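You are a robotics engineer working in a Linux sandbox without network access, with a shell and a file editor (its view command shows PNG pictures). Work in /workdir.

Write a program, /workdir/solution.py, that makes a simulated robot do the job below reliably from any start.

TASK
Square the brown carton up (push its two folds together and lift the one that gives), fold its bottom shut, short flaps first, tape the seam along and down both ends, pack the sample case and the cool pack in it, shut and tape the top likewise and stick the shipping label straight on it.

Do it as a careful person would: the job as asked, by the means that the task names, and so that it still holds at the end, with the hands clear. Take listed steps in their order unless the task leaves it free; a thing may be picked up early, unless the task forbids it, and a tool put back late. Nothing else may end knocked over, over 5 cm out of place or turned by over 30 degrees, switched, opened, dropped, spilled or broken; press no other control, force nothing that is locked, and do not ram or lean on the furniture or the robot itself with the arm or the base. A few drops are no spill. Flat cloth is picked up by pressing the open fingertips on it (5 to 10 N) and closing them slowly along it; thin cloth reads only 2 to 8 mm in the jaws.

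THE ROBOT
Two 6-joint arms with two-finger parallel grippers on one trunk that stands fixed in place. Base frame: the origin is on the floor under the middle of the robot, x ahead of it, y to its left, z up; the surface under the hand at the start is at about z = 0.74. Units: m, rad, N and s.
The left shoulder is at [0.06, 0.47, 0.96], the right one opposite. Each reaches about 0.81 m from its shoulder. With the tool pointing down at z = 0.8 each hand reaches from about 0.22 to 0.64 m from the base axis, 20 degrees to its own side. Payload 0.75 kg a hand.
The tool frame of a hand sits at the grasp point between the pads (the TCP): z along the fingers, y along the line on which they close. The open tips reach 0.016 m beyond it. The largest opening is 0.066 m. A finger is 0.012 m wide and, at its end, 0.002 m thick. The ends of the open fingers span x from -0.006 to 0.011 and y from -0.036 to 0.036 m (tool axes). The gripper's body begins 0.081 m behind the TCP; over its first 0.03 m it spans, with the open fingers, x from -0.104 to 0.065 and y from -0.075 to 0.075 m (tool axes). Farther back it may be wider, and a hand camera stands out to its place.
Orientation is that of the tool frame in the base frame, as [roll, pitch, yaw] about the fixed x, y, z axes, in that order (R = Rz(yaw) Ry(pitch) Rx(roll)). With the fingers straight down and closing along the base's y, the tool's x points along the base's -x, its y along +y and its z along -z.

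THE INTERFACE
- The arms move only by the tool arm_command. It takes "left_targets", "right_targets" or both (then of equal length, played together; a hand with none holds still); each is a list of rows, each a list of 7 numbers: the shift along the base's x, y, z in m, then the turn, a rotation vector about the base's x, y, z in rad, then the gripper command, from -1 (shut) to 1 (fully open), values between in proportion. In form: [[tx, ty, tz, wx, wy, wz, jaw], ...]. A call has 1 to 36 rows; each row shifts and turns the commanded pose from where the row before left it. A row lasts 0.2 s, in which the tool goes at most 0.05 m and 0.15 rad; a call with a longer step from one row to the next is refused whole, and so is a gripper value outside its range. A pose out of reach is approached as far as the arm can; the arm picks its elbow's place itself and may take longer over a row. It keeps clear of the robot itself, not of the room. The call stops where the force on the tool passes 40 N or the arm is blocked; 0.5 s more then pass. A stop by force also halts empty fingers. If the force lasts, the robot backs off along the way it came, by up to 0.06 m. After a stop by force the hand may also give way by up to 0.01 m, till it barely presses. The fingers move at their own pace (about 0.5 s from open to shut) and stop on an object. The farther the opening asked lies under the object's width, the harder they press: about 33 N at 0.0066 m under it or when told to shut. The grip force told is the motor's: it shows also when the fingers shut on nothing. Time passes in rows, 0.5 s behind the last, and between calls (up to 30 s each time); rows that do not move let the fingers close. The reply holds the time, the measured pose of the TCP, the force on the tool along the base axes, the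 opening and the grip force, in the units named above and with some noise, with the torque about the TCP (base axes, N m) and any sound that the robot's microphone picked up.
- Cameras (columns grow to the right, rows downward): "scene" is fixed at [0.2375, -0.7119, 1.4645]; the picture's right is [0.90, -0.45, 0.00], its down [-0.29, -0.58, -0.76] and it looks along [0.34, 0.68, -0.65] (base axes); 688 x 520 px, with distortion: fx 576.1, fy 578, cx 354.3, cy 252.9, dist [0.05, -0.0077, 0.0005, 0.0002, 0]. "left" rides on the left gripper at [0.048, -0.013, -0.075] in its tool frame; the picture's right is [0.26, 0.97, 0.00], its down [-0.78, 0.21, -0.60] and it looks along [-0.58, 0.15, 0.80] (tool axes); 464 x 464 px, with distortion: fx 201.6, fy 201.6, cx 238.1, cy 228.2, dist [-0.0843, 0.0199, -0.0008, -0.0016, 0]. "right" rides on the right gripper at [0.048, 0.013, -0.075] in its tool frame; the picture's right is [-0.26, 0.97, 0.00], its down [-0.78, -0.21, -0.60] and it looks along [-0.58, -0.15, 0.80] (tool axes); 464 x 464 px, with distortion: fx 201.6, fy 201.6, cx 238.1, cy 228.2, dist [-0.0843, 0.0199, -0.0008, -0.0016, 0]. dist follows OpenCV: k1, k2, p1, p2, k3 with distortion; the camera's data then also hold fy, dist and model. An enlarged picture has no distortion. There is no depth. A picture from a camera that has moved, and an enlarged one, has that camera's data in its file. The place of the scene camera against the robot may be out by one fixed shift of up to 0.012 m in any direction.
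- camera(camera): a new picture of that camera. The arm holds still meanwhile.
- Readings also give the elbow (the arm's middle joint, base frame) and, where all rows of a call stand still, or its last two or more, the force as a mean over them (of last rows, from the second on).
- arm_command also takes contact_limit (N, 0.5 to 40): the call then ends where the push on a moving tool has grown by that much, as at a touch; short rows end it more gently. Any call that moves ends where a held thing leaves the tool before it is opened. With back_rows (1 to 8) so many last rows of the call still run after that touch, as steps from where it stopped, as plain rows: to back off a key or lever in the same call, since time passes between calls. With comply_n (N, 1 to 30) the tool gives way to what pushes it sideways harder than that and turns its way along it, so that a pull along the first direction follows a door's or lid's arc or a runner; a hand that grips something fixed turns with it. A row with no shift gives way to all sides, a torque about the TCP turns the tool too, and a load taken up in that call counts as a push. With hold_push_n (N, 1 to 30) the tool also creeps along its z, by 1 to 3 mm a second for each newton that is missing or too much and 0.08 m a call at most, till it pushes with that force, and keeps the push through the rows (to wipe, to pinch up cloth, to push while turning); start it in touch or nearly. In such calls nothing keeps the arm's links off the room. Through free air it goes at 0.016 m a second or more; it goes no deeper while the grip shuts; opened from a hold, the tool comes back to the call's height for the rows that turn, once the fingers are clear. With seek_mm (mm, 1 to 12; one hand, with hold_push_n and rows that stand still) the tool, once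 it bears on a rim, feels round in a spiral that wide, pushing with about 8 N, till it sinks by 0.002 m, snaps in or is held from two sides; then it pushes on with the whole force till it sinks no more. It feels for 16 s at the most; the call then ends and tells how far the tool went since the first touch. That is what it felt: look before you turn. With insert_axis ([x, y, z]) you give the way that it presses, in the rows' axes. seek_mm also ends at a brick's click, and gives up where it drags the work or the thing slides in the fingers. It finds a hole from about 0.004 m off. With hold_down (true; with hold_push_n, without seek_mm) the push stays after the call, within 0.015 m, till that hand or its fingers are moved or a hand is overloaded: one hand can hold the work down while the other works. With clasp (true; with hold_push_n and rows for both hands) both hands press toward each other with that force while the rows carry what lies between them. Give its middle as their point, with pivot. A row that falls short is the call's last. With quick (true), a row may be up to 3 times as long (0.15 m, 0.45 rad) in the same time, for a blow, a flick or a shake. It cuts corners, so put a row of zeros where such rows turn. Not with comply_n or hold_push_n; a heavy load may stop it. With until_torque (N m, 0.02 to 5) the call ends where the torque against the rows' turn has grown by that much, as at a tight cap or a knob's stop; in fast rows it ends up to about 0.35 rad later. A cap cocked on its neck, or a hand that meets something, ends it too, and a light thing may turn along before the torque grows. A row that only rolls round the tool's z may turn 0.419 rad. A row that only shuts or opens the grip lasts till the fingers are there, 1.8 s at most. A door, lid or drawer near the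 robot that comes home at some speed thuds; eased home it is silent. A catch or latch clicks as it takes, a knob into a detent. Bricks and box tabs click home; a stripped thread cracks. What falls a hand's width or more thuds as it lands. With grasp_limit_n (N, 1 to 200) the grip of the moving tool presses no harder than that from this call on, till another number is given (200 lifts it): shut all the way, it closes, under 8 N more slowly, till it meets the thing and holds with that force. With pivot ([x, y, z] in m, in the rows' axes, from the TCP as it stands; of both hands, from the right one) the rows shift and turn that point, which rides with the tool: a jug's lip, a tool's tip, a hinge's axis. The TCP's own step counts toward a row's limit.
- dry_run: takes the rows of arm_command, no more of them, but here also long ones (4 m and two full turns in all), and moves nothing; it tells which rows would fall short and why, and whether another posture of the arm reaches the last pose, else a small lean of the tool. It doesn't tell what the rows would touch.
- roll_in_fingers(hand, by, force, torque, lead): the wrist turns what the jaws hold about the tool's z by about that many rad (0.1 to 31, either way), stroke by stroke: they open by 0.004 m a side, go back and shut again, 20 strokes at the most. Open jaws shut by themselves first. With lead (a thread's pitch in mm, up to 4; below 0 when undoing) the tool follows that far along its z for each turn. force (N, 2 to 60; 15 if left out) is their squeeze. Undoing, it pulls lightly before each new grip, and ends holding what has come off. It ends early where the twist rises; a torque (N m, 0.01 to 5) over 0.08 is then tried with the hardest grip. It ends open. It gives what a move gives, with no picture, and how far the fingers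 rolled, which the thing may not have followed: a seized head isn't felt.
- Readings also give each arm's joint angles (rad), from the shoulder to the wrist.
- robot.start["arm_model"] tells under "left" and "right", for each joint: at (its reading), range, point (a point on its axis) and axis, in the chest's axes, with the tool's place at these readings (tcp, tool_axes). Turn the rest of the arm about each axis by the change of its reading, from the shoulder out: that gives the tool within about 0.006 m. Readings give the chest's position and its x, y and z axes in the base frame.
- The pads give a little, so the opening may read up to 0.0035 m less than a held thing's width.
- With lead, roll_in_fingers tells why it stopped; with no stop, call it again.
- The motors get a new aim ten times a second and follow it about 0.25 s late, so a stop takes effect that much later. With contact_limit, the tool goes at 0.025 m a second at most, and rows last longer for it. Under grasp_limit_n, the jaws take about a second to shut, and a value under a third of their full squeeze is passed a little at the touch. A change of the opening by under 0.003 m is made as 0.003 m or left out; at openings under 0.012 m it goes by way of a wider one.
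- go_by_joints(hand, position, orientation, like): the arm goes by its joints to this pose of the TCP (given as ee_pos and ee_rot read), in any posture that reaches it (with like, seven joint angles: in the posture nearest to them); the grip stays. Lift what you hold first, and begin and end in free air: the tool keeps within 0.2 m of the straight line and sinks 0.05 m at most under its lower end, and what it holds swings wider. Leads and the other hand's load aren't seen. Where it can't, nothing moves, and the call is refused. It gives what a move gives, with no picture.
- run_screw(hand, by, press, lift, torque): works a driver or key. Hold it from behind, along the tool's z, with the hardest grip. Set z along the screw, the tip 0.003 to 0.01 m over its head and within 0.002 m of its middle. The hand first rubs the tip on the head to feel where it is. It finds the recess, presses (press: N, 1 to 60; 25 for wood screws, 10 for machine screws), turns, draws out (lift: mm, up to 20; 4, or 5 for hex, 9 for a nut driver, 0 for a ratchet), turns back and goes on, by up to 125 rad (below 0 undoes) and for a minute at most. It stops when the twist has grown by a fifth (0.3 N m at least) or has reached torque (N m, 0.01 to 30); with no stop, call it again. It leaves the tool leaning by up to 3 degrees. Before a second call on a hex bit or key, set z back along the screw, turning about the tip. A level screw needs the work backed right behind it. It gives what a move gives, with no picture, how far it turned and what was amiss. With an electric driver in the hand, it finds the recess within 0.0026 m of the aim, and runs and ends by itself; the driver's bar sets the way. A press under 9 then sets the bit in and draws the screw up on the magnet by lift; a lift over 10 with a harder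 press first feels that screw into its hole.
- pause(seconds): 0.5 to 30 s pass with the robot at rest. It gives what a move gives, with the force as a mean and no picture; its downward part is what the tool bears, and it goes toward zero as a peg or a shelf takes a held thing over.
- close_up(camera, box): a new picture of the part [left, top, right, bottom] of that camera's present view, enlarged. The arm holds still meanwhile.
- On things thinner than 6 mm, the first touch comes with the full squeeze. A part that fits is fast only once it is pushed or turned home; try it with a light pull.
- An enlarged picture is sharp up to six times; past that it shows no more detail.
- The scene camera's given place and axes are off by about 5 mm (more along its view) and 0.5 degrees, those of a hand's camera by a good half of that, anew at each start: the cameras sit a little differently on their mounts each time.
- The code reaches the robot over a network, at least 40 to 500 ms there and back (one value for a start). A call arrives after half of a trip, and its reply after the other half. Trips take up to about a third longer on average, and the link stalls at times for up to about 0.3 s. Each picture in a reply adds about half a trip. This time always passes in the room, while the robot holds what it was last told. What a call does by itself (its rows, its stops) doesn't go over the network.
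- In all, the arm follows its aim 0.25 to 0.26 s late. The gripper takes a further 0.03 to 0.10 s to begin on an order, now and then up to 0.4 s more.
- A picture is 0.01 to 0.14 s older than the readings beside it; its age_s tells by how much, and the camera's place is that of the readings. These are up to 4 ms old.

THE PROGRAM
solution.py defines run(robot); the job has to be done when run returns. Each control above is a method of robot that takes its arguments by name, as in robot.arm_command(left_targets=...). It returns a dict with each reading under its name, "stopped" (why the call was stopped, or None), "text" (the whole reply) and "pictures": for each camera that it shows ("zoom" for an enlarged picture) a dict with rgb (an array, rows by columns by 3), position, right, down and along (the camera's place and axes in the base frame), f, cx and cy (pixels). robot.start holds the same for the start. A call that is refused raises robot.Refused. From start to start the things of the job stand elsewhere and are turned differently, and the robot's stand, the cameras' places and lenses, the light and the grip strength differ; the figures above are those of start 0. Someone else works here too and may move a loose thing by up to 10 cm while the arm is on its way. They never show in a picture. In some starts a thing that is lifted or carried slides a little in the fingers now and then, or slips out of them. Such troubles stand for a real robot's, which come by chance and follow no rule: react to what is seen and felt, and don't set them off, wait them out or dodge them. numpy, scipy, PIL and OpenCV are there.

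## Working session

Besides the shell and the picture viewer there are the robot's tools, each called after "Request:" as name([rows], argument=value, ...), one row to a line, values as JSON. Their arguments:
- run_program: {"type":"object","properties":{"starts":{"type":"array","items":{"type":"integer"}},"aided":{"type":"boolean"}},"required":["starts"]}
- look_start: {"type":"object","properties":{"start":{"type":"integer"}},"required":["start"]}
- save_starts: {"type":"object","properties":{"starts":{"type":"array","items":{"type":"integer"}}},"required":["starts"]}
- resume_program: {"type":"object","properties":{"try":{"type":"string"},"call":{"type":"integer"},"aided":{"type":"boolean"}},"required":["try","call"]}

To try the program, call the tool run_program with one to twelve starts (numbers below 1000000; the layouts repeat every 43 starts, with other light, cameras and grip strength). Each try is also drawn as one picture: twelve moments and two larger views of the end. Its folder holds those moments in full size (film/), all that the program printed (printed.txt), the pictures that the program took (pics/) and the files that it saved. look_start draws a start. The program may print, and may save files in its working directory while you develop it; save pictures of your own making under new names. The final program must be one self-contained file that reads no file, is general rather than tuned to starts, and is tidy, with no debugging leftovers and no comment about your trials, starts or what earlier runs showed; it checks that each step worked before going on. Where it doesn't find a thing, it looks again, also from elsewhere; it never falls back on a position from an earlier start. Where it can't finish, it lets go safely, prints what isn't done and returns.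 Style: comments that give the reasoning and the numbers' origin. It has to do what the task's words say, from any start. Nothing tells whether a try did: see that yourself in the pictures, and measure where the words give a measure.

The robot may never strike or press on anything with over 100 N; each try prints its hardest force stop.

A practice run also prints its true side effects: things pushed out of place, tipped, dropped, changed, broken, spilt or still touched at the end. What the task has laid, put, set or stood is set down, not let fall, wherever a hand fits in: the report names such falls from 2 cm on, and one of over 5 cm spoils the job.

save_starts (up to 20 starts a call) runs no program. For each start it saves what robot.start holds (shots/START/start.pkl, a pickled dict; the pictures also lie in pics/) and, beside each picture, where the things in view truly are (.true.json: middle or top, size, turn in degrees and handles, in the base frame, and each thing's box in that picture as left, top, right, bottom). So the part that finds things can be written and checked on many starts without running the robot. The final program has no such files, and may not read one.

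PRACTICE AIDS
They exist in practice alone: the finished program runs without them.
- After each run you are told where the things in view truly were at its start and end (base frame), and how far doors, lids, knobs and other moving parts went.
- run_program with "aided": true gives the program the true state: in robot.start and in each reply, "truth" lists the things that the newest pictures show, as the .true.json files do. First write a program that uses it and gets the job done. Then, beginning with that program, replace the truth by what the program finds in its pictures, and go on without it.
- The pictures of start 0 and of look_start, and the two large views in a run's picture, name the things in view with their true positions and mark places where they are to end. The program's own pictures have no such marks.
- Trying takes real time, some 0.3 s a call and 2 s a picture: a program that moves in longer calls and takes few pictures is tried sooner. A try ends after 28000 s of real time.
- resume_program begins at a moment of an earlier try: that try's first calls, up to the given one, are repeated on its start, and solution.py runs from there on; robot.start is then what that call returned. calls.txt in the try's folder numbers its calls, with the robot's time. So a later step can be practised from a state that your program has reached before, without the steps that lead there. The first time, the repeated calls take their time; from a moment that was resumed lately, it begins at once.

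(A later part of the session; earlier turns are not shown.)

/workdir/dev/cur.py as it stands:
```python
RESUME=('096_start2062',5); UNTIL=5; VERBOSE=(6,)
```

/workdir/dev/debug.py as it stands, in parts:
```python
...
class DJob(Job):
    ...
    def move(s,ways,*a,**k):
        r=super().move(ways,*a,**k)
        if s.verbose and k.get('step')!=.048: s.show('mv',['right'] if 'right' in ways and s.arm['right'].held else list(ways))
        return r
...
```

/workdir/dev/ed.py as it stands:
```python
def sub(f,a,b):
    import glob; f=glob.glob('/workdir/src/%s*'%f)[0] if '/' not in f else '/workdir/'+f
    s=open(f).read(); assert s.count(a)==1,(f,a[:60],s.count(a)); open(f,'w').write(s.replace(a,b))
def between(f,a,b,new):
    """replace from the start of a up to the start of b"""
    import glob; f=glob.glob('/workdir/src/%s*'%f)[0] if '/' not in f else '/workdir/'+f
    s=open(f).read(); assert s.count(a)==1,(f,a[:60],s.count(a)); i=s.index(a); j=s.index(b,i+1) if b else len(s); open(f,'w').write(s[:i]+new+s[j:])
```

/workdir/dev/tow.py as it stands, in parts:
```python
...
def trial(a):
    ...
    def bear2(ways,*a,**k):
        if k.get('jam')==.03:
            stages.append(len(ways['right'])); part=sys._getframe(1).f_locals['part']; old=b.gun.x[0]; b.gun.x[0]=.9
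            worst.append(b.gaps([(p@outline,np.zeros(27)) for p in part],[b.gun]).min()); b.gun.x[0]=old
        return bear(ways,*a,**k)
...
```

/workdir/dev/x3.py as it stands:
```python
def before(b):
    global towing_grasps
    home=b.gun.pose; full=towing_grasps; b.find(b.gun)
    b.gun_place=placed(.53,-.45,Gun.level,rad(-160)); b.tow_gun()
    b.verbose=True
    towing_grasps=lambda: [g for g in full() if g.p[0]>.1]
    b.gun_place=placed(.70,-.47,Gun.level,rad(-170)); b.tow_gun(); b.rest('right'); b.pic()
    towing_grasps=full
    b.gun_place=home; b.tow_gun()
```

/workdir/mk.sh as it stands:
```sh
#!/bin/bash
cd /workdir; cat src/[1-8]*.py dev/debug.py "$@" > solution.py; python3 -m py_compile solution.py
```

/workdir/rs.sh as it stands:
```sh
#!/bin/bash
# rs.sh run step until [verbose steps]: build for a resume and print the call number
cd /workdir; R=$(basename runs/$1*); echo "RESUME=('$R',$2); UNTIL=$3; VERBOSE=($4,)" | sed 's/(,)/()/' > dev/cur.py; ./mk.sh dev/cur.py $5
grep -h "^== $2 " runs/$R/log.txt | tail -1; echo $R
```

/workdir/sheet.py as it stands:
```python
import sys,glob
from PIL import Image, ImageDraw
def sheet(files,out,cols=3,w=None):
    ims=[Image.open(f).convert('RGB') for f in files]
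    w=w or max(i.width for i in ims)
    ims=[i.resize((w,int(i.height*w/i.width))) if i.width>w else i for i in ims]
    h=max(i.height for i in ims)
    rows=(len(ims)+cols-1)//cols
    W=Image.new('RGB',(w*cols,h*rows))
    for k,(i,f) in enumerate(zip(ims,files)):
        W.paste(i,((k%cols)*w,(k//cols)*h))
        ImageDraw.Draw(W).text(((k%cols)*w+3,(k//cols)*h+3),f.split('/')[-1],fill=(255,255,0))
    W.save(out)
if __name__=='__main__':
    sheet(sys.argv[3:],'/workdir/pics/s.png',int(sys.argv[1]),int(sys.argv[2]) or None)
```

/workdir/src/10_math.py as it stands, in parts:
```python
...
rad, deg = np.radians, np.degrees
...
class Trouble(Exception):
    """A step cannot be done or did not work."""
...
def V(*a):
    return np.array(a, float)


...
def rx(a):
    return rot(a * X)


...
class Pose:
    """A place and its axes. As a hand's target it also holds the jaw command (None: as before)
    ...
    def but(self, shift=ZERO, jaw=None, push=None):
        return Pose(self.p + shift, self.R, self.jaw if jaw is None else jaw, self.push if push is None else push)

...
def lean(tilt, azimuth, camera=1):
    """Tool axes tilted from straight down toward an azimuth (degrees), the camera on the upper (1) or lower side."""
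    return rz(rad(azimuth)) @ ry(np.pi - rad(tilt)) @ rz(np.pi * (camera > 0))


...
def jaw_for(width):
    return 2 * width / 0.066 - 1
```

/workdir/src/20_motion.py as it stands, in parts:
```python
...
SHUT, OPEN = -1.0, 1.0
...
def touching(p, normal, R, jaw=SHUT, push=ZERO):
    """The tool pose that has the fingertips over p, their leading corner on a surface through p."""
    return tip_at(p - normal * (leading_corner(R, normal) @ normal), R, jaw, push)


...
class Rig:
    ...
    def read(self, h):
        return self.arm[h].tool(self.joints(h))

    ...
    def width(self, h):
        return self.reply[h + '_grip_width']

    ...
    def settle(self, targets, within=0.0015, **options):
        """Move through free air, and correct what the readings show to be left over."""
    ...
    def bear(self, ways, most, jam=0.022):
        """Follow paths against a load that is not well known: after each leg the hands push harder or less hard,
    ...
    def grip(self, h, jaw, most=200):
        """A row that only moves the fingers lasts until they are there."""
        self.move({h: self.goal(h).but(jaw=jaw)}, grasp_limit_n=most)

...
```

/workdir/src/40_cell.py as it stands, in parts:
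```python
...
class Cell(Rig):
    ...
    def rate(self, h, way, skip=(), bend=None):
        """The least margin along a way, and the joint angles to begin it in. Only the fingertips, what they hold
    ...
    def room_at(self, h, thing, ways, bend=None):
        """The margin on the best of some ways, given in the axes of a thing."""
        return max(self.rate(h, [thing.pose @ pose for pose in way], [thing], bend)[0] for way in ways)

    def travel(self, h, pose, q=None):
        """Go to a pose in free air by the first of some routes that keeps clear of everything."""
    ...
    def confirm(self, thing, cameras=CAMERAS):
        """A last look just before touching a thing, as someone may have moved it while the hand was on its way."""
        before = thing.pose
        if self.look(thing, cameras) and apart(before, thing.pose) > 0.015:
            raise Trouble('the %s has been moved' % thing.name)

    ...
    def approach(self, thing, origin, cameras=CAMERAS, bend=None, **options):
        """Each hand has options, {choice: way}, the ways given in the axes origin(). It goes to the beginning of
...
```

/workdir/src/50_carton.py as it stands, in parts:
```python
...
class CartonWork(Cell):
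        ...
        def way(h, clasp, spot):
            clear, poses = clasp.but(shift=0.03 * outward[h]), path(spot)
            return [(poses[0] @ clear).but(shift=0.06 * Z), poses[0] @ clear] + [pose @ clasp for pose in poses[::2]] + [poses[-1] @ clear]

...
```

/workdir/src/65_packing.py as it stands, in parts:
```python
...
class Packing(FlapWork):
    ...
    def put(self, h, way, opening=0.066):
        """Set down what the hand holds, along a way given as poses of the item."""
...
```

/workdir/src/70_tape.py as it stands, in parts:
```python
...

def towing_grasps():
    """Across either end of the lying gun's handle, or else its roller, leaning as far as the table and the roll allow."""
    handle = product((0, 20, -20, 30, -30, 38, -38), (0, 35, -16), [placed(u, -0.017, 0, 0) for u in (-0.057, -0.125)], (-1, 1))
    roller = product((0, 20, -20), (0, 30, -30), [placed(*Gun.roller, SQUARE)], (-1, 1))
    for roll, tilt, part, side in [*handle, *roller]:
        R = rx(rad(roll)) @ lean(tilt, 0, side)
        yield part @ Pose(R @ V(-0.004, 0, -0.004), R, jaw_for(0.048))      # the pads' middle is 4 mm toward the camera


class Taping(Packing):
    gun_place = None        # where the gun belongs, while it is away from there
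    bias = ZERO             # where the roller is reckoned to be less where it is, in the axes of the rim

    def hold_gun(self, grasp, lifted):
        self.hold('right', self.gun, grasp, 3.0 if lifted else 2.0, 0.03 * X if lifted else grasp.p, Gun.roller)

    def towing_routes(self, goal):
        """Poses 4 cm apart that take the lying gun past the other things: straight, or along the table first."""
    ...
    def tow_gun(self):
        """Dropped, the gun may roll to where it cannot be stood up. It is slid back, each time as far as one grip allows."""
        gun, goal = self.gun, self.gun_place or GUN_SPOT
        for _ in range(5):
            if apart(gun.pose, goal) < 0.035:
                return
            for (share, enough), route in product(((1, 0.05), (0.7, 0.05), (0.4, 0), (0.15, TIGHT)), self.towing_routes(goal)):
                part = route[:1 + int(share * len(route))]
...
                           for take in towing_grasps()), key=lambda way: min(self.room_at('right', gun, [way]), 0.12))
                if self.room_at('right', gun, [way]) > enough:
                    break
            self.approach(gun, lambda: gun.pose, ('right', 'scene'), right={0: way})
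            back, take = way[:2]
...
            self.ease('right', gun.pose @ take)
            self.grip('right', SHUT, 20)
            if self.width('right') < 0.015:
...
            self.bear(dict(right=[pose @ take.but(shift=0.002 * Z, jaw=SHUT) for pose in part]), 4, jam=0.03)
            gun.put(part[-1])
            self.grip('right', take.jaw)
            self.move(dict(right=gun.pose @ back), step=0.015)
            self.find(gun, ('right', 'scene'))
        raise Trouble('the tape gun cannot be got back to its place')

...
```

Request:
resume_program(try="096_start2062", call=178, aided=true)

```text
start 2062: the program ran to its end; ended at 348 s after 49 calls; force stops 0; side effects: none; picture: runs/105_start2062/film.png
truly, at the start (base frame, m): brown carton middle [0.367, -0.128, 0.742], turned -90.0 degrees; sample case middle [0.414, 0.12, 0.771], turned -90.0 degrees; brown carton inside top [0.322, -0.128, 0.816], turned -90.0 degrees; cool pack middle [0.31, 0.12, 0.761], turned -90.0 degrees; shipping label middle [0.536, 0.09, 0.815], turned -90.0 degrees; brown carton back wall middle [0.367, -0.273, 0.751], turned to 178.0 degrees (shut 90.0, open 0.0); brown carton back bottom flap middle [0.28, -0.273, 0.751], turned to 0.0 degrees (shut 90.0, open 0.0); brown carton back top flap middle [0.455, -0.273, 0.751], turned to 0.0 degrees (shut 90.0, open 0.0); brown carton left wall middle [0.367, -0.095, 0.748], turned to 2.0 degrees (shut 90.0, open 0.0); brown carton front bottom flap middle [0.279, -0.128, 0.742], turned to 0.0 degrees (shut 90.0, open 0.0); brown carton left bottom flap middle [0.283, -0.095, 0.748], turned to 0.0 degrees (shut 90.0, open 0.0); brown carton front top flap middle [0.455, -0.128, 0.742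], turned to 0.0 degrees (shut 90.0, open 0.0); brown carton left top flap middle [0.451, -0.095, 0.748], turned to 0.0 degrees (shut 90.0, open 0.0); cold goods tray middle [0.362, 0.12, 0.748], turned -90.0 degrees; red tape gun middle [0.407, -0.5, 0.769], turned 0.0 degrees; label feeder middle [0.562, 0.09, 0.777], turned -90.0 degrees
truly, at the end (base frame, m): brown carton middle [0.38, -0.21, 0.864], turned -2.0 degrees; sample case middle [0.414, 0.12, 0.771], turned -90.0 degrees; brown carton inside top [0.382, -0.136, 0.909], turned -2.0 degrees; cool pack middle [0.31, 0.12, 0.761], turned -90.0 degrees; shipping label middle [0.536, 0.09, 0.815], turned -90.0 degrees; red tape gun middle [0.539, -0.482, 0.769], turned -157.0 degrees; brown carton back bottom flap middle [0.39, -0.091, 0.937], turned to 53.1 degrees (shut 90.0, open 0.0); cold goods tray middle [0.362, 0.12, 0.748], turned -90.0 degrees; brown carton back wall middle [0.391, -0.062, 0.864], turned to 92.7 degrees (shut 90.0, open 0.0); brown carton front bottom flap middle [0.38, -0.182, 0.938], turned to 50.9 degrees (shut 90.0, open 0.0); brown carton left bottom flap middle [0.315, -0.135, 0.909], turned to 93.0 degrees (shut 90.0, open 0.0); brown carton left top flap middle [0.278, -0.133, 0.78], turned to 0.0 degrees (shut 90.0, open 0.0); brown carton left wall middle [0.278, -0.133, 0.864], turned to 87.3 degrees (shut 90.0, open 0.0); brown carton back top flap middle [0.391, -0.062, 0.776], turned to 0.5 degrees (shut 90.0, open 0.0); brown carton right bottom flap middle [0.455, -0.137, 0.909], turned to 93.2 degrees (shut 90.0, open 0.0); label feeder middle [0.562, 0.09, 0.777], turned -90.0 degrees
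truly, parts that move: brown carton back wall turns from 90 (shut) to 0 (open) degrees: 178 at the start, 92.7 to 178 on the way, 92.7 at the end; brown carton back bottom flap turns from 90 (shut) to 0 (open) degrees: 0 at the start, 0 to 53.1 on the way, 53.1 at the end; brown carton back top flap turns from 90 (shut) to 0 (open) degrees: 0 at the start, 0 to 0.5 on the way, 0.5 at the end; brown carton left wall turns from 90 (shut) to 0 (open) degrees: 2 at the start, 2 to 87.3 on the way, 87.3 at the end; brown carton front bottom flap turns from 90 (shut) to 0 (open) degrees: 0 at the start, 0 to 50.9 on the way, 50.9 at the end; brown carton left bottom flap turns from 90 (shut) to 0 (open) degrees: 0 at the start, 0 to 93 on the way, 93 at the end; brown carton front top flap turns from 90 (shut) to 0 (open) degrees: 0 at the start, 0 to 0.4 on the way, 0.4 at the end; brown carton left top flap turns from 90 (shut) to 0 (open) degrees: 0 at the start, 0 to 0 on the way, 0 at the end
```

```bash
cd /workdir; cut -c1-110 runs/105_start2062/log.txt | tail -n +6 | head -40; python3 sheet.py 3 500 $(ls runs/105_start2062/pics/*.png | tail -3)
```

```text
  approach {'r': (0, 25)}
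  [215] mv |r[385 -470 820] e[1 -1 2] F[-2 0 -2] w48 C[380 -210 864] y-2 t90 bb:53 bw:87 fb:50 lb:93 rb:93 
  [216] mv |r[385 -469 818] e[1 1 0] F[-2 0 2] w48 C[380 -210 864] y-2 t90 bb:53 bw:87 fb:50 lb:93 rb:93 
  [217] mv |r[384 -469 806] e[0 1 0] F[2 0 3] w48 C[380 -210 864] y-2 t90 bb:53 bw:87 fb:50 lb:93 rb:93 
  [218] mv |r[383 -469 795] e[-1 0 -1] F[2 0 2] w48 C[380 -210 864] y-2 t90 bb:53 bw:87 fb:50 lb:93 rb:93 
  [219] mv |r[383 -470 784] e[-2 -1 0] F[0 0 1] w48 C[380 -210 864] y-2 t90 bb:53 bw:87 fb:50 lb:93 rb:93 
  [220] mv |r[383 -470 772] e[-2 -1 -1] F[1 0 2] w48 C[380 -210 864] y-2 t90 bb:53 bw:87 fb:50 lb:93 rb:93 
  [221] mv |r[383 -469 772] e[-1 0 -1] F[2 0 2] w48 C[380 -210 864] y-2 t90 bb:53 bw:87 fb:50 lb:93 rb:93 
  [222] mv |r[383 -469 772] e[-1 0 -1] F[-4 -1 1] w48 C[380 -210 864] y-2 t90 bb:53 bw:87 fb:50 lb:93 rb:93 
  [223] mv |r[384 -469 772] e[0 0 -1] F[0 0 1] w48 C[380 -210 864] y-2 t90 bb:53 bw:87 fb:50 lb:93 rb:93 
  [224] mv |r[385 -468 772] e[1 2 -1] F[1 0 -1] w0 C[380 -210 864] y-2 t90 bb:53 bw:87 fb:50 lb:93 rb:93 
TROUBLE 224 the tape gun is not between the fingers [ 0.05 -0.12 -0.1   0.25  0.25  0.25]
  [224]  |l[304 175 1037] e[-2 2 2] F[0 -1 0] w66 |r[385 -468 772] e[1 2 -1] F[1 0 -1] w0 C[380 -210 864] y-2 
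```

View /workdir/pics/s.png

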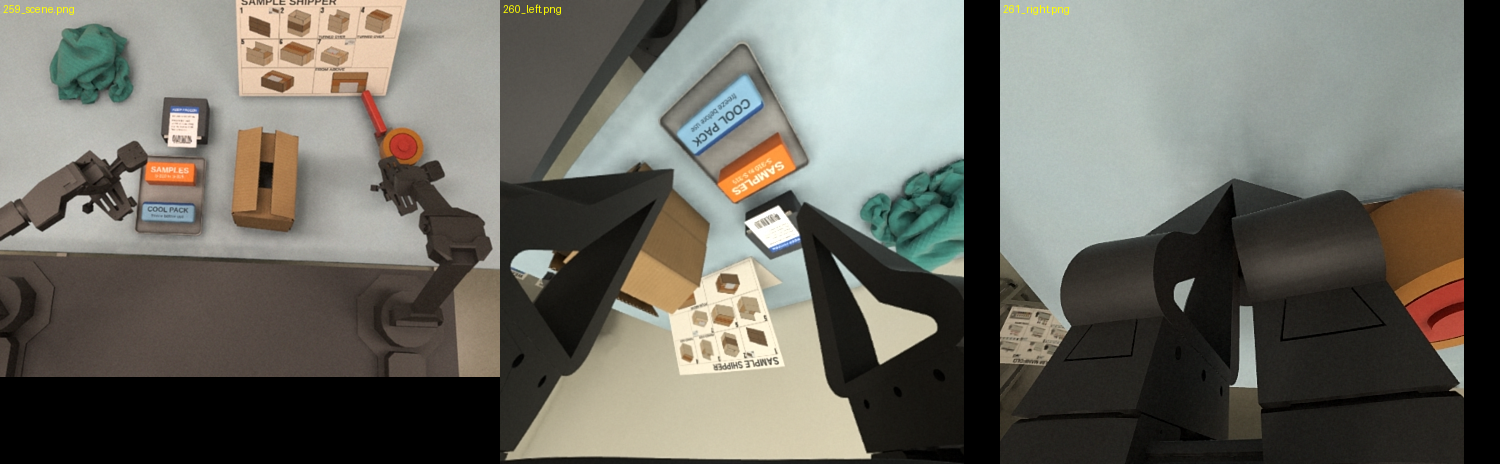

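```bash
cd /workdir && python3 - <<'E'
exec(open('/workdir/dev/ed.py').read())
between('70','def towing_grasps():','class Taping(Packing):','''def towing_grasps():
    """Across either end of the lying gun's handle, leaning sideways and along it as far as the table and the roll allow.
    Else the shut fingers press on the roll's hub."""
    for roll, tilt, u, side in product((0, 20, -20, 30, -30, 38, -38), (0, 35, -16), (-0.057, -0.125), (-1, 1)):
        R = rx(rad(roll)) @ lean(tilt, 0, side)
        yield Pose(V(u, -0.017, 0) - 0.004 * R[:, 2], R, jaw_for(0.048))
    for tilt, azimuth in product((25, 45), range(0, 360, 30)):
        yield touching(V(0.037, 0.009, 0.026), Z, lean(tilt, azimuth, -1))


''')
sub('70','''            self.grip('right', SHUT, 20)
            if self.width('right') < 0.015:
                raise Trouble("the tape gun is not between the fingers")
            self.bear(dict(right=[pose @ take.but(shift=0.002 * Z, jaw=SHUT) for pose in part]), 4, jam=0.03)
            gun.put(part[-1])
            self.grip('right', take.jaw)
''','''            self.grip('right', SHUT, 20)
            if take.jaw != SHUT and self.width('right') < 0.015:
                raise Trouble("the tape gun's handle is not between the fingers")
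            hold = take.but(push=-12 * Z) if take.jaw == SHUT else take.but(shift=0.002 * Z, jaw=SHUT)
            self.bear(dict(right=[pose @ hold for pose in [gun.pose] + part]), 5, jam=0.04)
            gun.put(part[-1])
            self.move(dict(right=gun.pose @ take))
''')
E
sed -i 's/if g.p\[0\]>.1\]/if g.jaw==SHUT]/' dev/x3.py; sed -i "s/k.get('jam')==.03/k.get('jam')==.04 and 'part' in sys._getframe(1).f_locals/" dev/tow.py; sed -n '/def tow_gun/,/def take_gun/p' src/70_tape.py; sed -n '/^class Pose/,/^def /p' src/10_math.py;  ./rs.sh 096_start2062 5 5 6 dev/x3.py
```

```text
    def tow_gun(self):
        """Dropped, the gun may roll to where it cannot be stood up. It is slid back, each time as far as one grip allows."""
        gun, goal = self.gun, self.gun_place or GUN_SPOT
        for _ in range(5):
            if apart(gun.pose, goal) < 0.035:
                return
            for (share, enough), route in product(((1, 0.05), (0.7, 0.05), (0.4, 0), (0.15, TIGHT)), self.towing_routes(goal)):
                part = route[:1 + int(share * len(route))]
                way = max(([take.but(shift=-0.045 * take.R[:, 2]), take] + [gun.pose.inv() @ pose @ take for pose in part[::-2][::-1]]
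                           for take in towing_grasps()), key=lambda way: min(self.room_at('right', gun, [way]), 0.12))
                if self.room_at('right', gun, [way]) > enough:
                    break
            self.approach(gun, lambda: gun.pose, ('right', 'scene'), right={0: way})
            back, take = way[:2]
            self.settle(dict(right=gun.pose @ back))
            self.ease('right', gun.pose @ take)
            self.grip('right', SHUT, 20)
            if take.jaw != SHUT and self.width('right') < 0.015:
                raise Trouble("the tape gun's handle is not between the fingers")
            hold = take.but(push=-12 * Z) if take.jaw == SHUT else take.but(shift=0.002 * Z, jaw=SHUT)
            self.bear(dict(right=[pose @ hold for pose in [gun.pose] + part]), 5, jam=0.04)
            gun.put(part[-1])
            self.move(dict(right=gun.pose @ take))
            self.move(dict(right=gun.pose @ back), step=0.015)
            self.find(gun, ('right', 'scene'))
        raise Trouble('the tape gun cannot be got back to its place')

    def take_gun(self):
class Pose:
    """A place and its axes. As a hand's target it also holds the jaw command (None: as before)
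    and the force with which the hand is to push."""

    def __init__(self, p, R, jaw=None, push=ZERO):
        self.p, self.R, self.jaw, self.push = np.asarray(p, float), R, jaw, push

    def __matmul__(self, o):
        if isinstance(o, Pose):
            return Pose(self.p + self.R @ o.p, self.R @ o.R, o.jaw, self.R @ o.push)
        return self.p + np.asarray(o, float) @ self.R.T

    def inv(self):
        return Pose(-self.R.T @ self.p, self.R.T)

    def but(self, shift=ZERO, jaw=None, push=None):
        return Pose(self.p + shift, self.R, self.jaw if jaw is None else jaw, self.push if push is None else push)

    def toward(self, o, f):
        return Pose(self.p + f * (o.p - self.p), rot(f * rotvec(o.R @ self.R.T)) @ self.R, o.jaw,
                    self.push + f * (o.push - self.push))

    @property
    def yaw(self):
        return float(np.arctan2(self.R[1, 0], self.R[0, 0]))


def placed(x, y, z, yaw):
== 5 tape the bottom (call 178, t 286, real 768)
096_start2062
```

Request:
resume_program(try="096_start2062", call=178, aided=true)

```text
start 2062: the program ran to its end; ended at 425 s after 87 calls; force stops 0; side effects: none; picture: runs/106_start2062/film.png
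truly, at the start (base frame, m): brown carton middle [0.367, -0.128, 0.742], turned -90.0 degrees; sample case middle [0.414, 0.12, 0.771], turned -90.0 degrees; brown carton inside top [0.322, -0.128, 0.816], turned -90.0 degrees; cool pack middle [0.31, 0.12, 0.761], turned -90.0 degrees; shipping label middle [0.536, 0.09, 0.815], turned -90.0 degrees; brown carton back wall middle [0.367, -0.273, 0.751], turned to 178.0 degrees (shut 90.0, open 0.0); brown carton back bottom flap middle [0.28, -0.273, 0.751], turned to 0.0 degrees (shut 90.0, open 0.0); brown carton back top flap middle [0.455, -0.273, 0.751], turned to 0.0 degrees (shut 90.0, open 0.0); brown carton left wall middle [0.367, -0.095, 0.748], turned to 2.0 degrees (shut 90.0, open 0.0); brown carton front bottom flap middle [0.279, -0.128, 0.742], turned to 0.0 degrees (shut 90.0, open 0.0); brown carton left bottom flap middle [0.283, -0.095, 0.748], turned to 0.0 degrees (shut 90.0, open 0.0); brown carton front top flap middle [0.455, -0.128, 0.742], turned to 0.0 degrees (shut 90.0, open 0.0); brown carton left top flap middle [0.451, -0.095, 0.748], turned to 0.0 degrees (shut 90.0, open 0.0); cold goods tray middle [0.362, 0.12, 0.748], turned -90.0 degrees; red tape gun middle [0.407, -0.5, 0.769], turned 0.0 degrees; label feeder middle [0.562, 0.09, 0.777], turned -90.0 degrees
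truly, at the end (base frame, m): brown carton middle [0.38, -0.21, 0.864], turned -2.0 degrees; sample case middle [0.414, 0.12, 0.771], turned -90.0 degrees; brown carton inside top [0.382, -0.136, 0.909], turned -2.0 degrees; cool pack middle [0.31, 0.12, 0.761], turned -90.0 degrees; shipping label middle [0.536, 0.09, 0.815], turned -90.0 degrees; brown carton front bottom flap middle [0.38, -0.182, 0.938], turned to 50.9 degrees (shut 90.0, open 0.0); brown carton left bottom flap middle [0.315, -0.135, 0.909], turned to 93.0 degrees (shut 90.0, open 0.0); brown carton left wall middle [0.278, -0.133, 0.864], turned to 87.3 degrees (shut 90.0, open 0.0); brown carton back bottom flap middle [0.39, -0.091, 0.937], turned to 53.1 degrees (shut 90.0, open 0.0); brown carton right bottom flap middle [0.455, -0.137, 0.909], turned to 93.2 degrees (shut 90.0, open 0.0); cold goods tray middle [0.362, 0.12, 0.748], turned -90.0 degrees; brown carton front top flap middle [0.38, -0.21, 0.776], turned to 0.4 degrees (shut 90.0, open 0.0); brown carton back wall middle [0.391, -0.062, 0.864], turned to 92.7 degrees (shut 90.0, open 0.0); brown carton left top flap middle [0.278, -0.133, 0.78], turned to 0.0 degrees (shut 90.0, open 0.0); brown carton back top flap middle [0.391, -0.062, 0.776], turned to 0.5 degrees (shut 90.0, open 0.0); label feeder middle [0.562, 0.09, 0.777], turned -90.0 degrees
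truly, parts that move: brown carton back wall turns from 90 (shut) to 0 (open) degrees: 178 at the start, 92.7 to 178 on the way, 92.7 at the end; brown carton back bottom flap turns from 90 (shut) to 0 (open) degrees: 0 at the start, 0 to 53.1 on the way, 53.1 at the end; brown carton back top flap turns from 90 (shut) to 0 (open) degrees: 0 at the start, 0 to 0.5 on the way, 0.5 at the end; brown carton left wall turns from 90 (shut) to 0 (open) degrees: 2 at the start, 2 to 87.3 on the way, 87.3 at the end; brown carton front bottom flap turns from 90 (shut) to 0 (open) degrees: 0 at the start, 0 to 50.9 on the way, 50.9 at the end; brown carton left bottom flap turns from 90 (shut) to 0 (open) degrees: 0 at the start, 0 to 93 on the way, 93 at the end; brown carton front top flap turns from 90 (shut) to 0 (open) degrees: 0 at the start, 0 to 0.4 on the way, 0.4 at the end; brown carton left top flap turns from 90 (shut) to 0 (open) degrees: 0 at the start, 0 to 0 on the way, 0 at the end
```

```bash
cd /workdir; cut -c1-90 runs/106_start2062/log.txt | tail -n +5 | head -70; python3 sheet.py 3 500 $(ls runs/106_start2062/pics/*.png | tail -3)
```

```text
  [211] saw tape gun rs 0.81/163 [527 -454] -159 e[4 -1 0] 0.4
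  approach {'r': (0, 10)}
  [212] mv |r[453 -469 845] e[0 0 1] F[3 1 -3] w0 C[380 -210 864] y-2 t90 bb:53 bw:87 fb:5
  [213] mv |r[462 -471 839] e[1 0 3] F[-3 1 2] w0 C[380 -210 864] y-2 t90 bb:53 bw:87 fb:5
  [214] mv |r[471 -473 831] e[2 -1 3] F[-3 0 2] w0 C[380 -210 864] y-2 t90 bb:53 bw:87 fb:
  [215] mv |r[479 -475 823] e[2 -1 2] F[-3 0 2] w0 C[380 -210 864] y-2 t90 bb:53 bw:87 fb:
  [216] mv |r[488 -475 816] e[3 -1 4] F[-4 0 4] w0 C[380 -210 864] y-2 t90 bb:53 bw:87 fb:
  [217] mv |r[489 -475 816] e[5 0 4] F[-2 1 3] w0 C[380 -210 864] y-2 t90 bb:53 bw:87 fb:5
  [218] mv |r[487 -477 816] e[3 -2 4] F[3 -1 9] w0 C[380 -210 864] y-2 t90 bb:53 bw:87 fb:
  [219] mv |r[486 -476 817] e[2 -1 4] F[1 0 14] w0 C[380 -210 864] y-2 t90 bb:53 bw:87 fb:
  [220] mv |r[486 -476 816] e[2 -1 3] F[0 -1 14] w0 C[380 -210 864] y-2 t90 bb:53 bw:87 fb
  [221] mv |r[484 -474 816] e[0 0 4] F[1 0 30] w0 C[380 -210 864] y-2 t90 bb:53 bw:87 fb:5
  [222] mv |r[514 -474 812] e[-4 1 0] F[-14 -1 28] w0 C[380 -210 864] y-2 t90 bb:53 bw:87 
  [223] mv |r[549 -474 813] e[-3 3 1] F[-12 -1 26] w0 C[380 -210 864] y-2 t90 bb:53 bw:87 
  [224] mv |r[581 -476 814] e[-5 2 1] F[-13 0 25] w0 C[380 -210 864] y-2 t90 bb:53 bw:87 f
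  [225] mv |r[617 -477 814] e[-3 2 1] F[-12 -1 24] w0 C[380 -210 864] y-2 t90 bb:53 bw:87 
  [226] mv |r[650 -479 814] e[-5 2 1] F[-12 0 23] w0 C[380 -210 864] y-2 t90 bb:53 bw:87 f
  [227] mv |r[651 -479 813] e[-3 3 1] F[-4 2 6] w0 C[380 -210 864] y-2 t90 bb:53 bw:87 fb:
  [228] mv |r[616 -471 837] e[-9 0 -8] F[5 0 -3] w0 C[380 -210 864] y-2 t90 bb:53 bw:87 fb
  MOVED tape gun [-50 9]
  [230] MISSED tape gun rs 0.17/41 0.64/131 0.67/136 0.71/137 
  JUMP tape gun [-46 9]
  [234] saw tape gun rs 0.89/160 [654 -461] -159 e[4 0 0] 0.5
  [237] MISSED tape gun rs 0.72/149 0.72/149 0.72/149 0.72/149 
  [241] saw tape gun rs 0.93/158 [655 -460] -159 e[5 1 0] 0.4
  [244] MISSED tape gun rs 0.73/143 0.73/143 0.73/143 0.73/143 
  [248] saw tape gun rs 0.96/188 [654 -461] -159 e[4 0 0] 0.4
  [251] MISSED tape gun rs 0.73/138 0.73/138 0.74/139 0.73/138 
  [255] saw tape gun rs 0.95/144 [654 -461] -159 e[4 0 0] 0.5
  [258] MISSED tape gun rs 0.71/143 0.72/144 0.72/144 0.72/144 
  [262] saw tape gun rs 0.95/173 [654 -460] -159 e[4 1 0] 0.2
TROUBLE 262 the tape gun does not stay where it is seen [-0.66 -0.6  -0.6  -0.6   0.25  0.
  [262]  |l[304 175 1038] e[-2 2 3] F[1 0 0] w66 |r[309 -355 1034] e[0 0 0] F[4 1 1] w66 C
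```

View /workdir/pics/s.png

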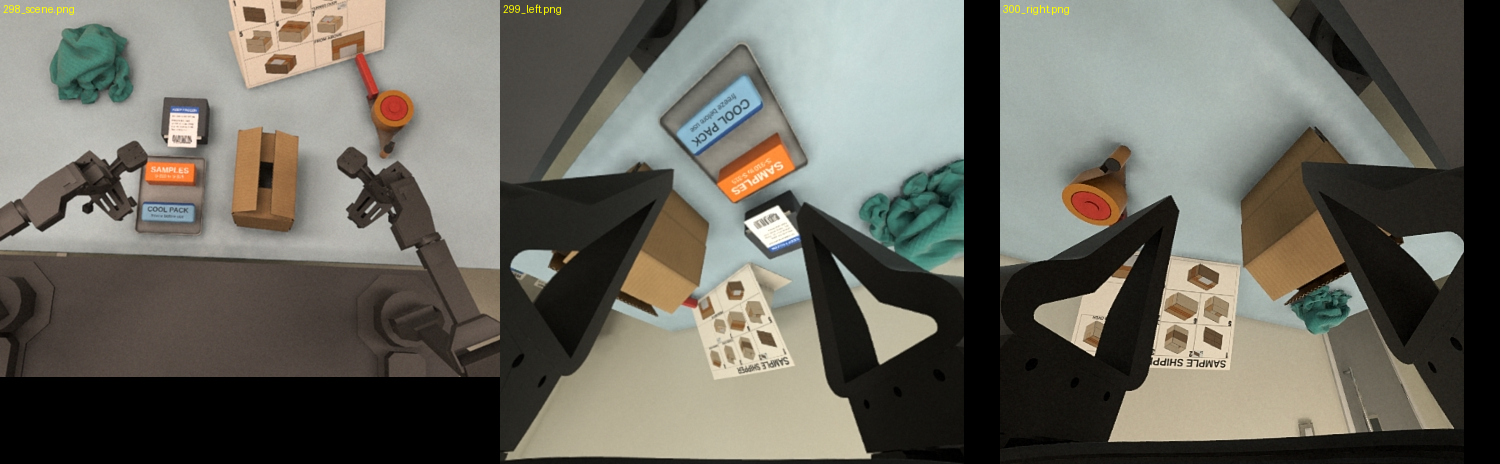

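```bash
cd /workdir && python3 - <<'E'
exec(open('/workdir/dev/ed.py').read())
sub('70','''                if self.room_at('right', gun, [way]) > enough:
                    break
            self.approach(gun, lambda: gun.pose, ('right', 'scene'), right={0: way})
            back, take = way[:2]
            self.settle(dict(right=gun.pose @ back))
''','''                margin, q = self.rate('right', [gun.pose @ pose for pose in way], [gun])
                if margin > enough:
                    break
            else:
                raise Trouble('the tape gun lies out of reach')
            back, take = way[:2]
            self.travel('right', gun.pose @ back, q)
            self.confirm(gun, ('right', 'scene'))
            self.settle(dict(right=gun.pose @ back))
''')
sub('70',"V(0.037, 0.009, 0.026)","V(0.037, 0.009, 0.029)")
E
sed -i 's/placed(.70,-.47,Gun.level,rad(-170))/placed(.70,-.60,Gun.level,rad(160))/; s/placed(.53,-.45,Gun.level,rad(-160))/placed(.50,-.55,Gun.level,rad(160))/' dev/x3.py; ./rs.sh 096_start2062 5 5 6 dev/x3.py
```

```text
== 5 tape the bottom (call 178, t 286, real 768)
096_start2062
```

Request:
resume_program(try="096_start2062", call=178, aided=true)

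```text
start 2062: the program ran to its end; ended at 437 s after 115 calls; force stops 0; side effects: none; picture: runs/107_start2062/film.png
truly, at the start (base frame, m): brown carton middle [0.367, -0.128, 0.742], turned -90.0 degrees; sample case middle [0.414, 0.12, 0.771], turned -90.0 degrees; brown carton inside top [0.322, -0.128, 0.816], turned -90.0 degrees; cool pack middle [0.31, 0.12, 0.761], turned -90.0 degrees; shipping label middle [0.536, 0.09, 0.815], turned -90.0 degrees; brown carton back wall middle [0.367, -0.273, 0.751], turned to 178.0 degrees (shut 90.0, open 0.0); brown carton back bottom flap middle [0.28, -0.273, 0.751], turned to 0.0 degrees (shut 90.0, open 0.0); brown carton back top flap middle [0.455, -0.273, 0.751], turned to 0.0 degrees (shut 90.0, open 0.0); brown carton left wall middle [0.367, -0.095, 0.748], turned to 2.0 degrees (shut 90.0, open 0.0); brown carton front bottom flap middle [0.279, -0.128, 0.742], turned to 0.0 degrees (shut 90.0, open 0.0); brown carton left bottom flap middle [0.283, -0.095, 0.748], turned to 0.0 degrees (shut 90.0, open 0.0); brown carton front top flap middle [0.455, -0.128, 0.742], turned to 0.0 degrees (shut 90.0, open 0.0); brown carton left top flap middle [0.451, -0.095, 0.748], turned to 0.0 degrees (shut 90.0, open 0.0); cold goods tray middle [0.362, 0.12, 0.748], turned -90.0 degrees; red tape gun middle [0.407, -0.5, 0.769], turned 0.0 degrees; label feeder middle [0.562, 0.09, 0.777], turned -90.0 degrees
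truly, at the end (base frame, m): brown carton middle [0.38, -0.21, 0.864], turned -2.0 degrees; sample case middle [0.414, 0.12, 0.771], turned -90.0 degrees; brown carton inside top [0.382, -0.136, 0.909], turned -2.0 degrees; cool pack middle [0.31, 0.12, 0.761], turned -90.0 degrees; shipping label middle [0.536, 0.09, 0.815], turned -90.0 degrees; red tape gun middle [0.408, -0.494, 0.769], turned -2.0 degrees; brown carton back bottom flap middle [0.39, -0.091, 0.937], turned to 53.1 degrees (shut 90.0, open 0.0); brown carton back wall middle [0.391, -0.062, 0.864], turned to 92.7 degrees (shut 90.0, open 0.0); brown carton left bottom flap middle [0.315, -0.135, 0.909], turned to 93.0 degrees (shut 90.0, open 0.0); brown carton front bottom flap middle [0.38, -0.182, 0.938], turned to 50.9 degrees (shut 90.0, open 0.0); brown carton right bottom flap middle [0.455, -0.137, 0.909], turned to 93.2 degrees (shut 90.0, open 0.0); brown carton left wall middle [0.278, -0.133, 0.864], turned to 87.3 degrees (shut 90.0, open 0.0); brown carton right wall middle [0.492, -0.139, 0.864], turned to 87.3 degrees (shut 90.0, open 0.0); brown carton back top flap middle [0.391, -0.062, 0.776], turned to 0.5 degrees (shut 90.0, open 0.0); brown carton left top flap middle [0.278, -0.133, 0.78], turned to 0.0 degrees (shut 90.0, open 0.0); cold goods tray middle [0.362, 0.12, 0.748], turned -90.0 degrees
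truly, parts that move: brown carton back wall turns from 90 (shut) to 0 (open) degrees: 178 at the start, 92.7 to 178 on the way, 92.7 at the end; brown carton back bottom flap turns from 90 (shut) to 0 (open) degrees: 0 at the start, 0 to 53.1 on the way, 53.1 at the end; brown carton back top flap turns from 90 (shut) to 0 (open) degrees: 0 at the start, 0 to 0.5 on the way, 0.5 at the end; brown carton left wall turns from 90 (shut) to 0 (open) degrees: 2 at the start, 2 to 87.3 on the way, 87.3 at the end; brown carton front bottom flap turns from 90 (shut) to 0 (open) degrees: 0 at the start, 0 to 50.9 on the way, 50.9 at the end; brown carton left bottom flap turns from 90 (shut) to 0 (open) degrees: 0 at the start, 0 to 93 on the way, 93 at the end; brown carton front top flap turns from 90 (shut) to 0 (open) degrees: 0 at the start, 0 to 0.4 on the way, 0.4 at the end; brown carton left top flap turns from 90 (shut) to 0 (open) degrees: 0 at the start, 0 to 0 on the way, 0 at the end
```

```bash
cd /workdir; cut -c1-75 runs/107_start2062/log.txt | awk '!/ mv /||NR%4==0' | head -50
```

```text
  [181] saw tape gun slr 0.99/79 [412 -501] 0 e[5 -1 0] 0.4
  [184] saw tape gun rs 0.91/217 [412 -501] 0 e[5 -1 0] 0.3
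  [208] saw tape gun rs 0.89/199 [499 -550] 159 e[4 -1 0] 0.7
  [211] saw tape gun rs 0.82/161 [498 -551] 159 e[3 -2 0] 0.7
  [215] mv |r[435 -552 834] e[2 -2 2] F[-3 1 2] w0 C[380 -210 864] y-2 t90 
  [219] mv |r[451 -547 817] e[2 1 1] F[3 -2 6] w0 C[380 -210 864] y-2 t90 b
  [223] mv |r[480 -555 817] e[-3 1 1] F[-11 4 25] w0 C[380 -210 864] y-2 t9
  [227] mv |r[613 -588 818] e[-4 1 2] F[-10 2 22] w0 C[380 -210 864] y-2 t9
  [232] saw tape gun rs 0.80/145 [690 -602] 159 e[3 -1 0] 0.2
  [237] saw tape gun rs 0.85/141 [690 -602] 159 e[3 -1 0] 0.2
  [240] mv |r[626 -603 854] e[-1 -2 -3] F[5 -2 -2] w0 C[380 -210 864] y-2 t
  [244] mv |r[645 -598 816] e[-1 0 0] F[-7 1 4] w0 C[380 -210 864] y-2 t90 
  [248] mv |r[626 -590 816] e[-2 -7 0] F[9 -3 10] w0 C[380 -210 864] y-2 t9
  [252] mv |r[574 -530 817] e[0 -1 1] F[5 -2 9] w0 C[380 -210 864] y-2 t90 
  [256] mv |r[531 -493 817] e[-1 2 1] F[1 -3 12] w0 C[380 -210 864] y-2 t90
  [260] mv |r[484 -482 816] e[-1 4 0] F[9 0 14] w0 C[380 -210 864] y-2 t90 
  [264] mv |r[470 -477 856] e[-1 1 -1] F[2 -1 -3] w0 C[380 -210 864] y-2 t9
  MOVED tape gun [88 -14]
  JUMP tape gun [95 -16]
  [266] saw tape gun rs 0.08/15 0.90/163 [505 -513] 124 e[6 -1 0] 0.7
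  [270] saw tape gun rs 0.86/191 [505 -513] 124 e[6 -1 0] 0.5
  [274] mv |r[549 -553 810] e[-1 -2 4] F[1 0 2] w48 C[380 -210 864] y-2 t90
  [278] mv |r[550 -553 778] e[-1 -2 5] F[1 -1 2] w48 C[380 -210 864] y-2 t9
  [282] mv |r[525 -558 773] e[-2 3 -2] F[7 -1 -6] w22 C[380 -210 864] y-2 t
  [286] mv |r[418 -556 775] e[0 0 0] F[5 0 -4] w22 C[380 -210 864] y-2 t90 
  [290] mv |r[353 -511 773] e[0 2 0] F[0 0 1] w48 C[380 -210 864] y-2 t90 b
  [293] saw tape gun rs 0.90/212 [412 -495] -2 e[4 -1 0] 0.3
== 5 tape the bottom (call 293, t 436, real 113)
```

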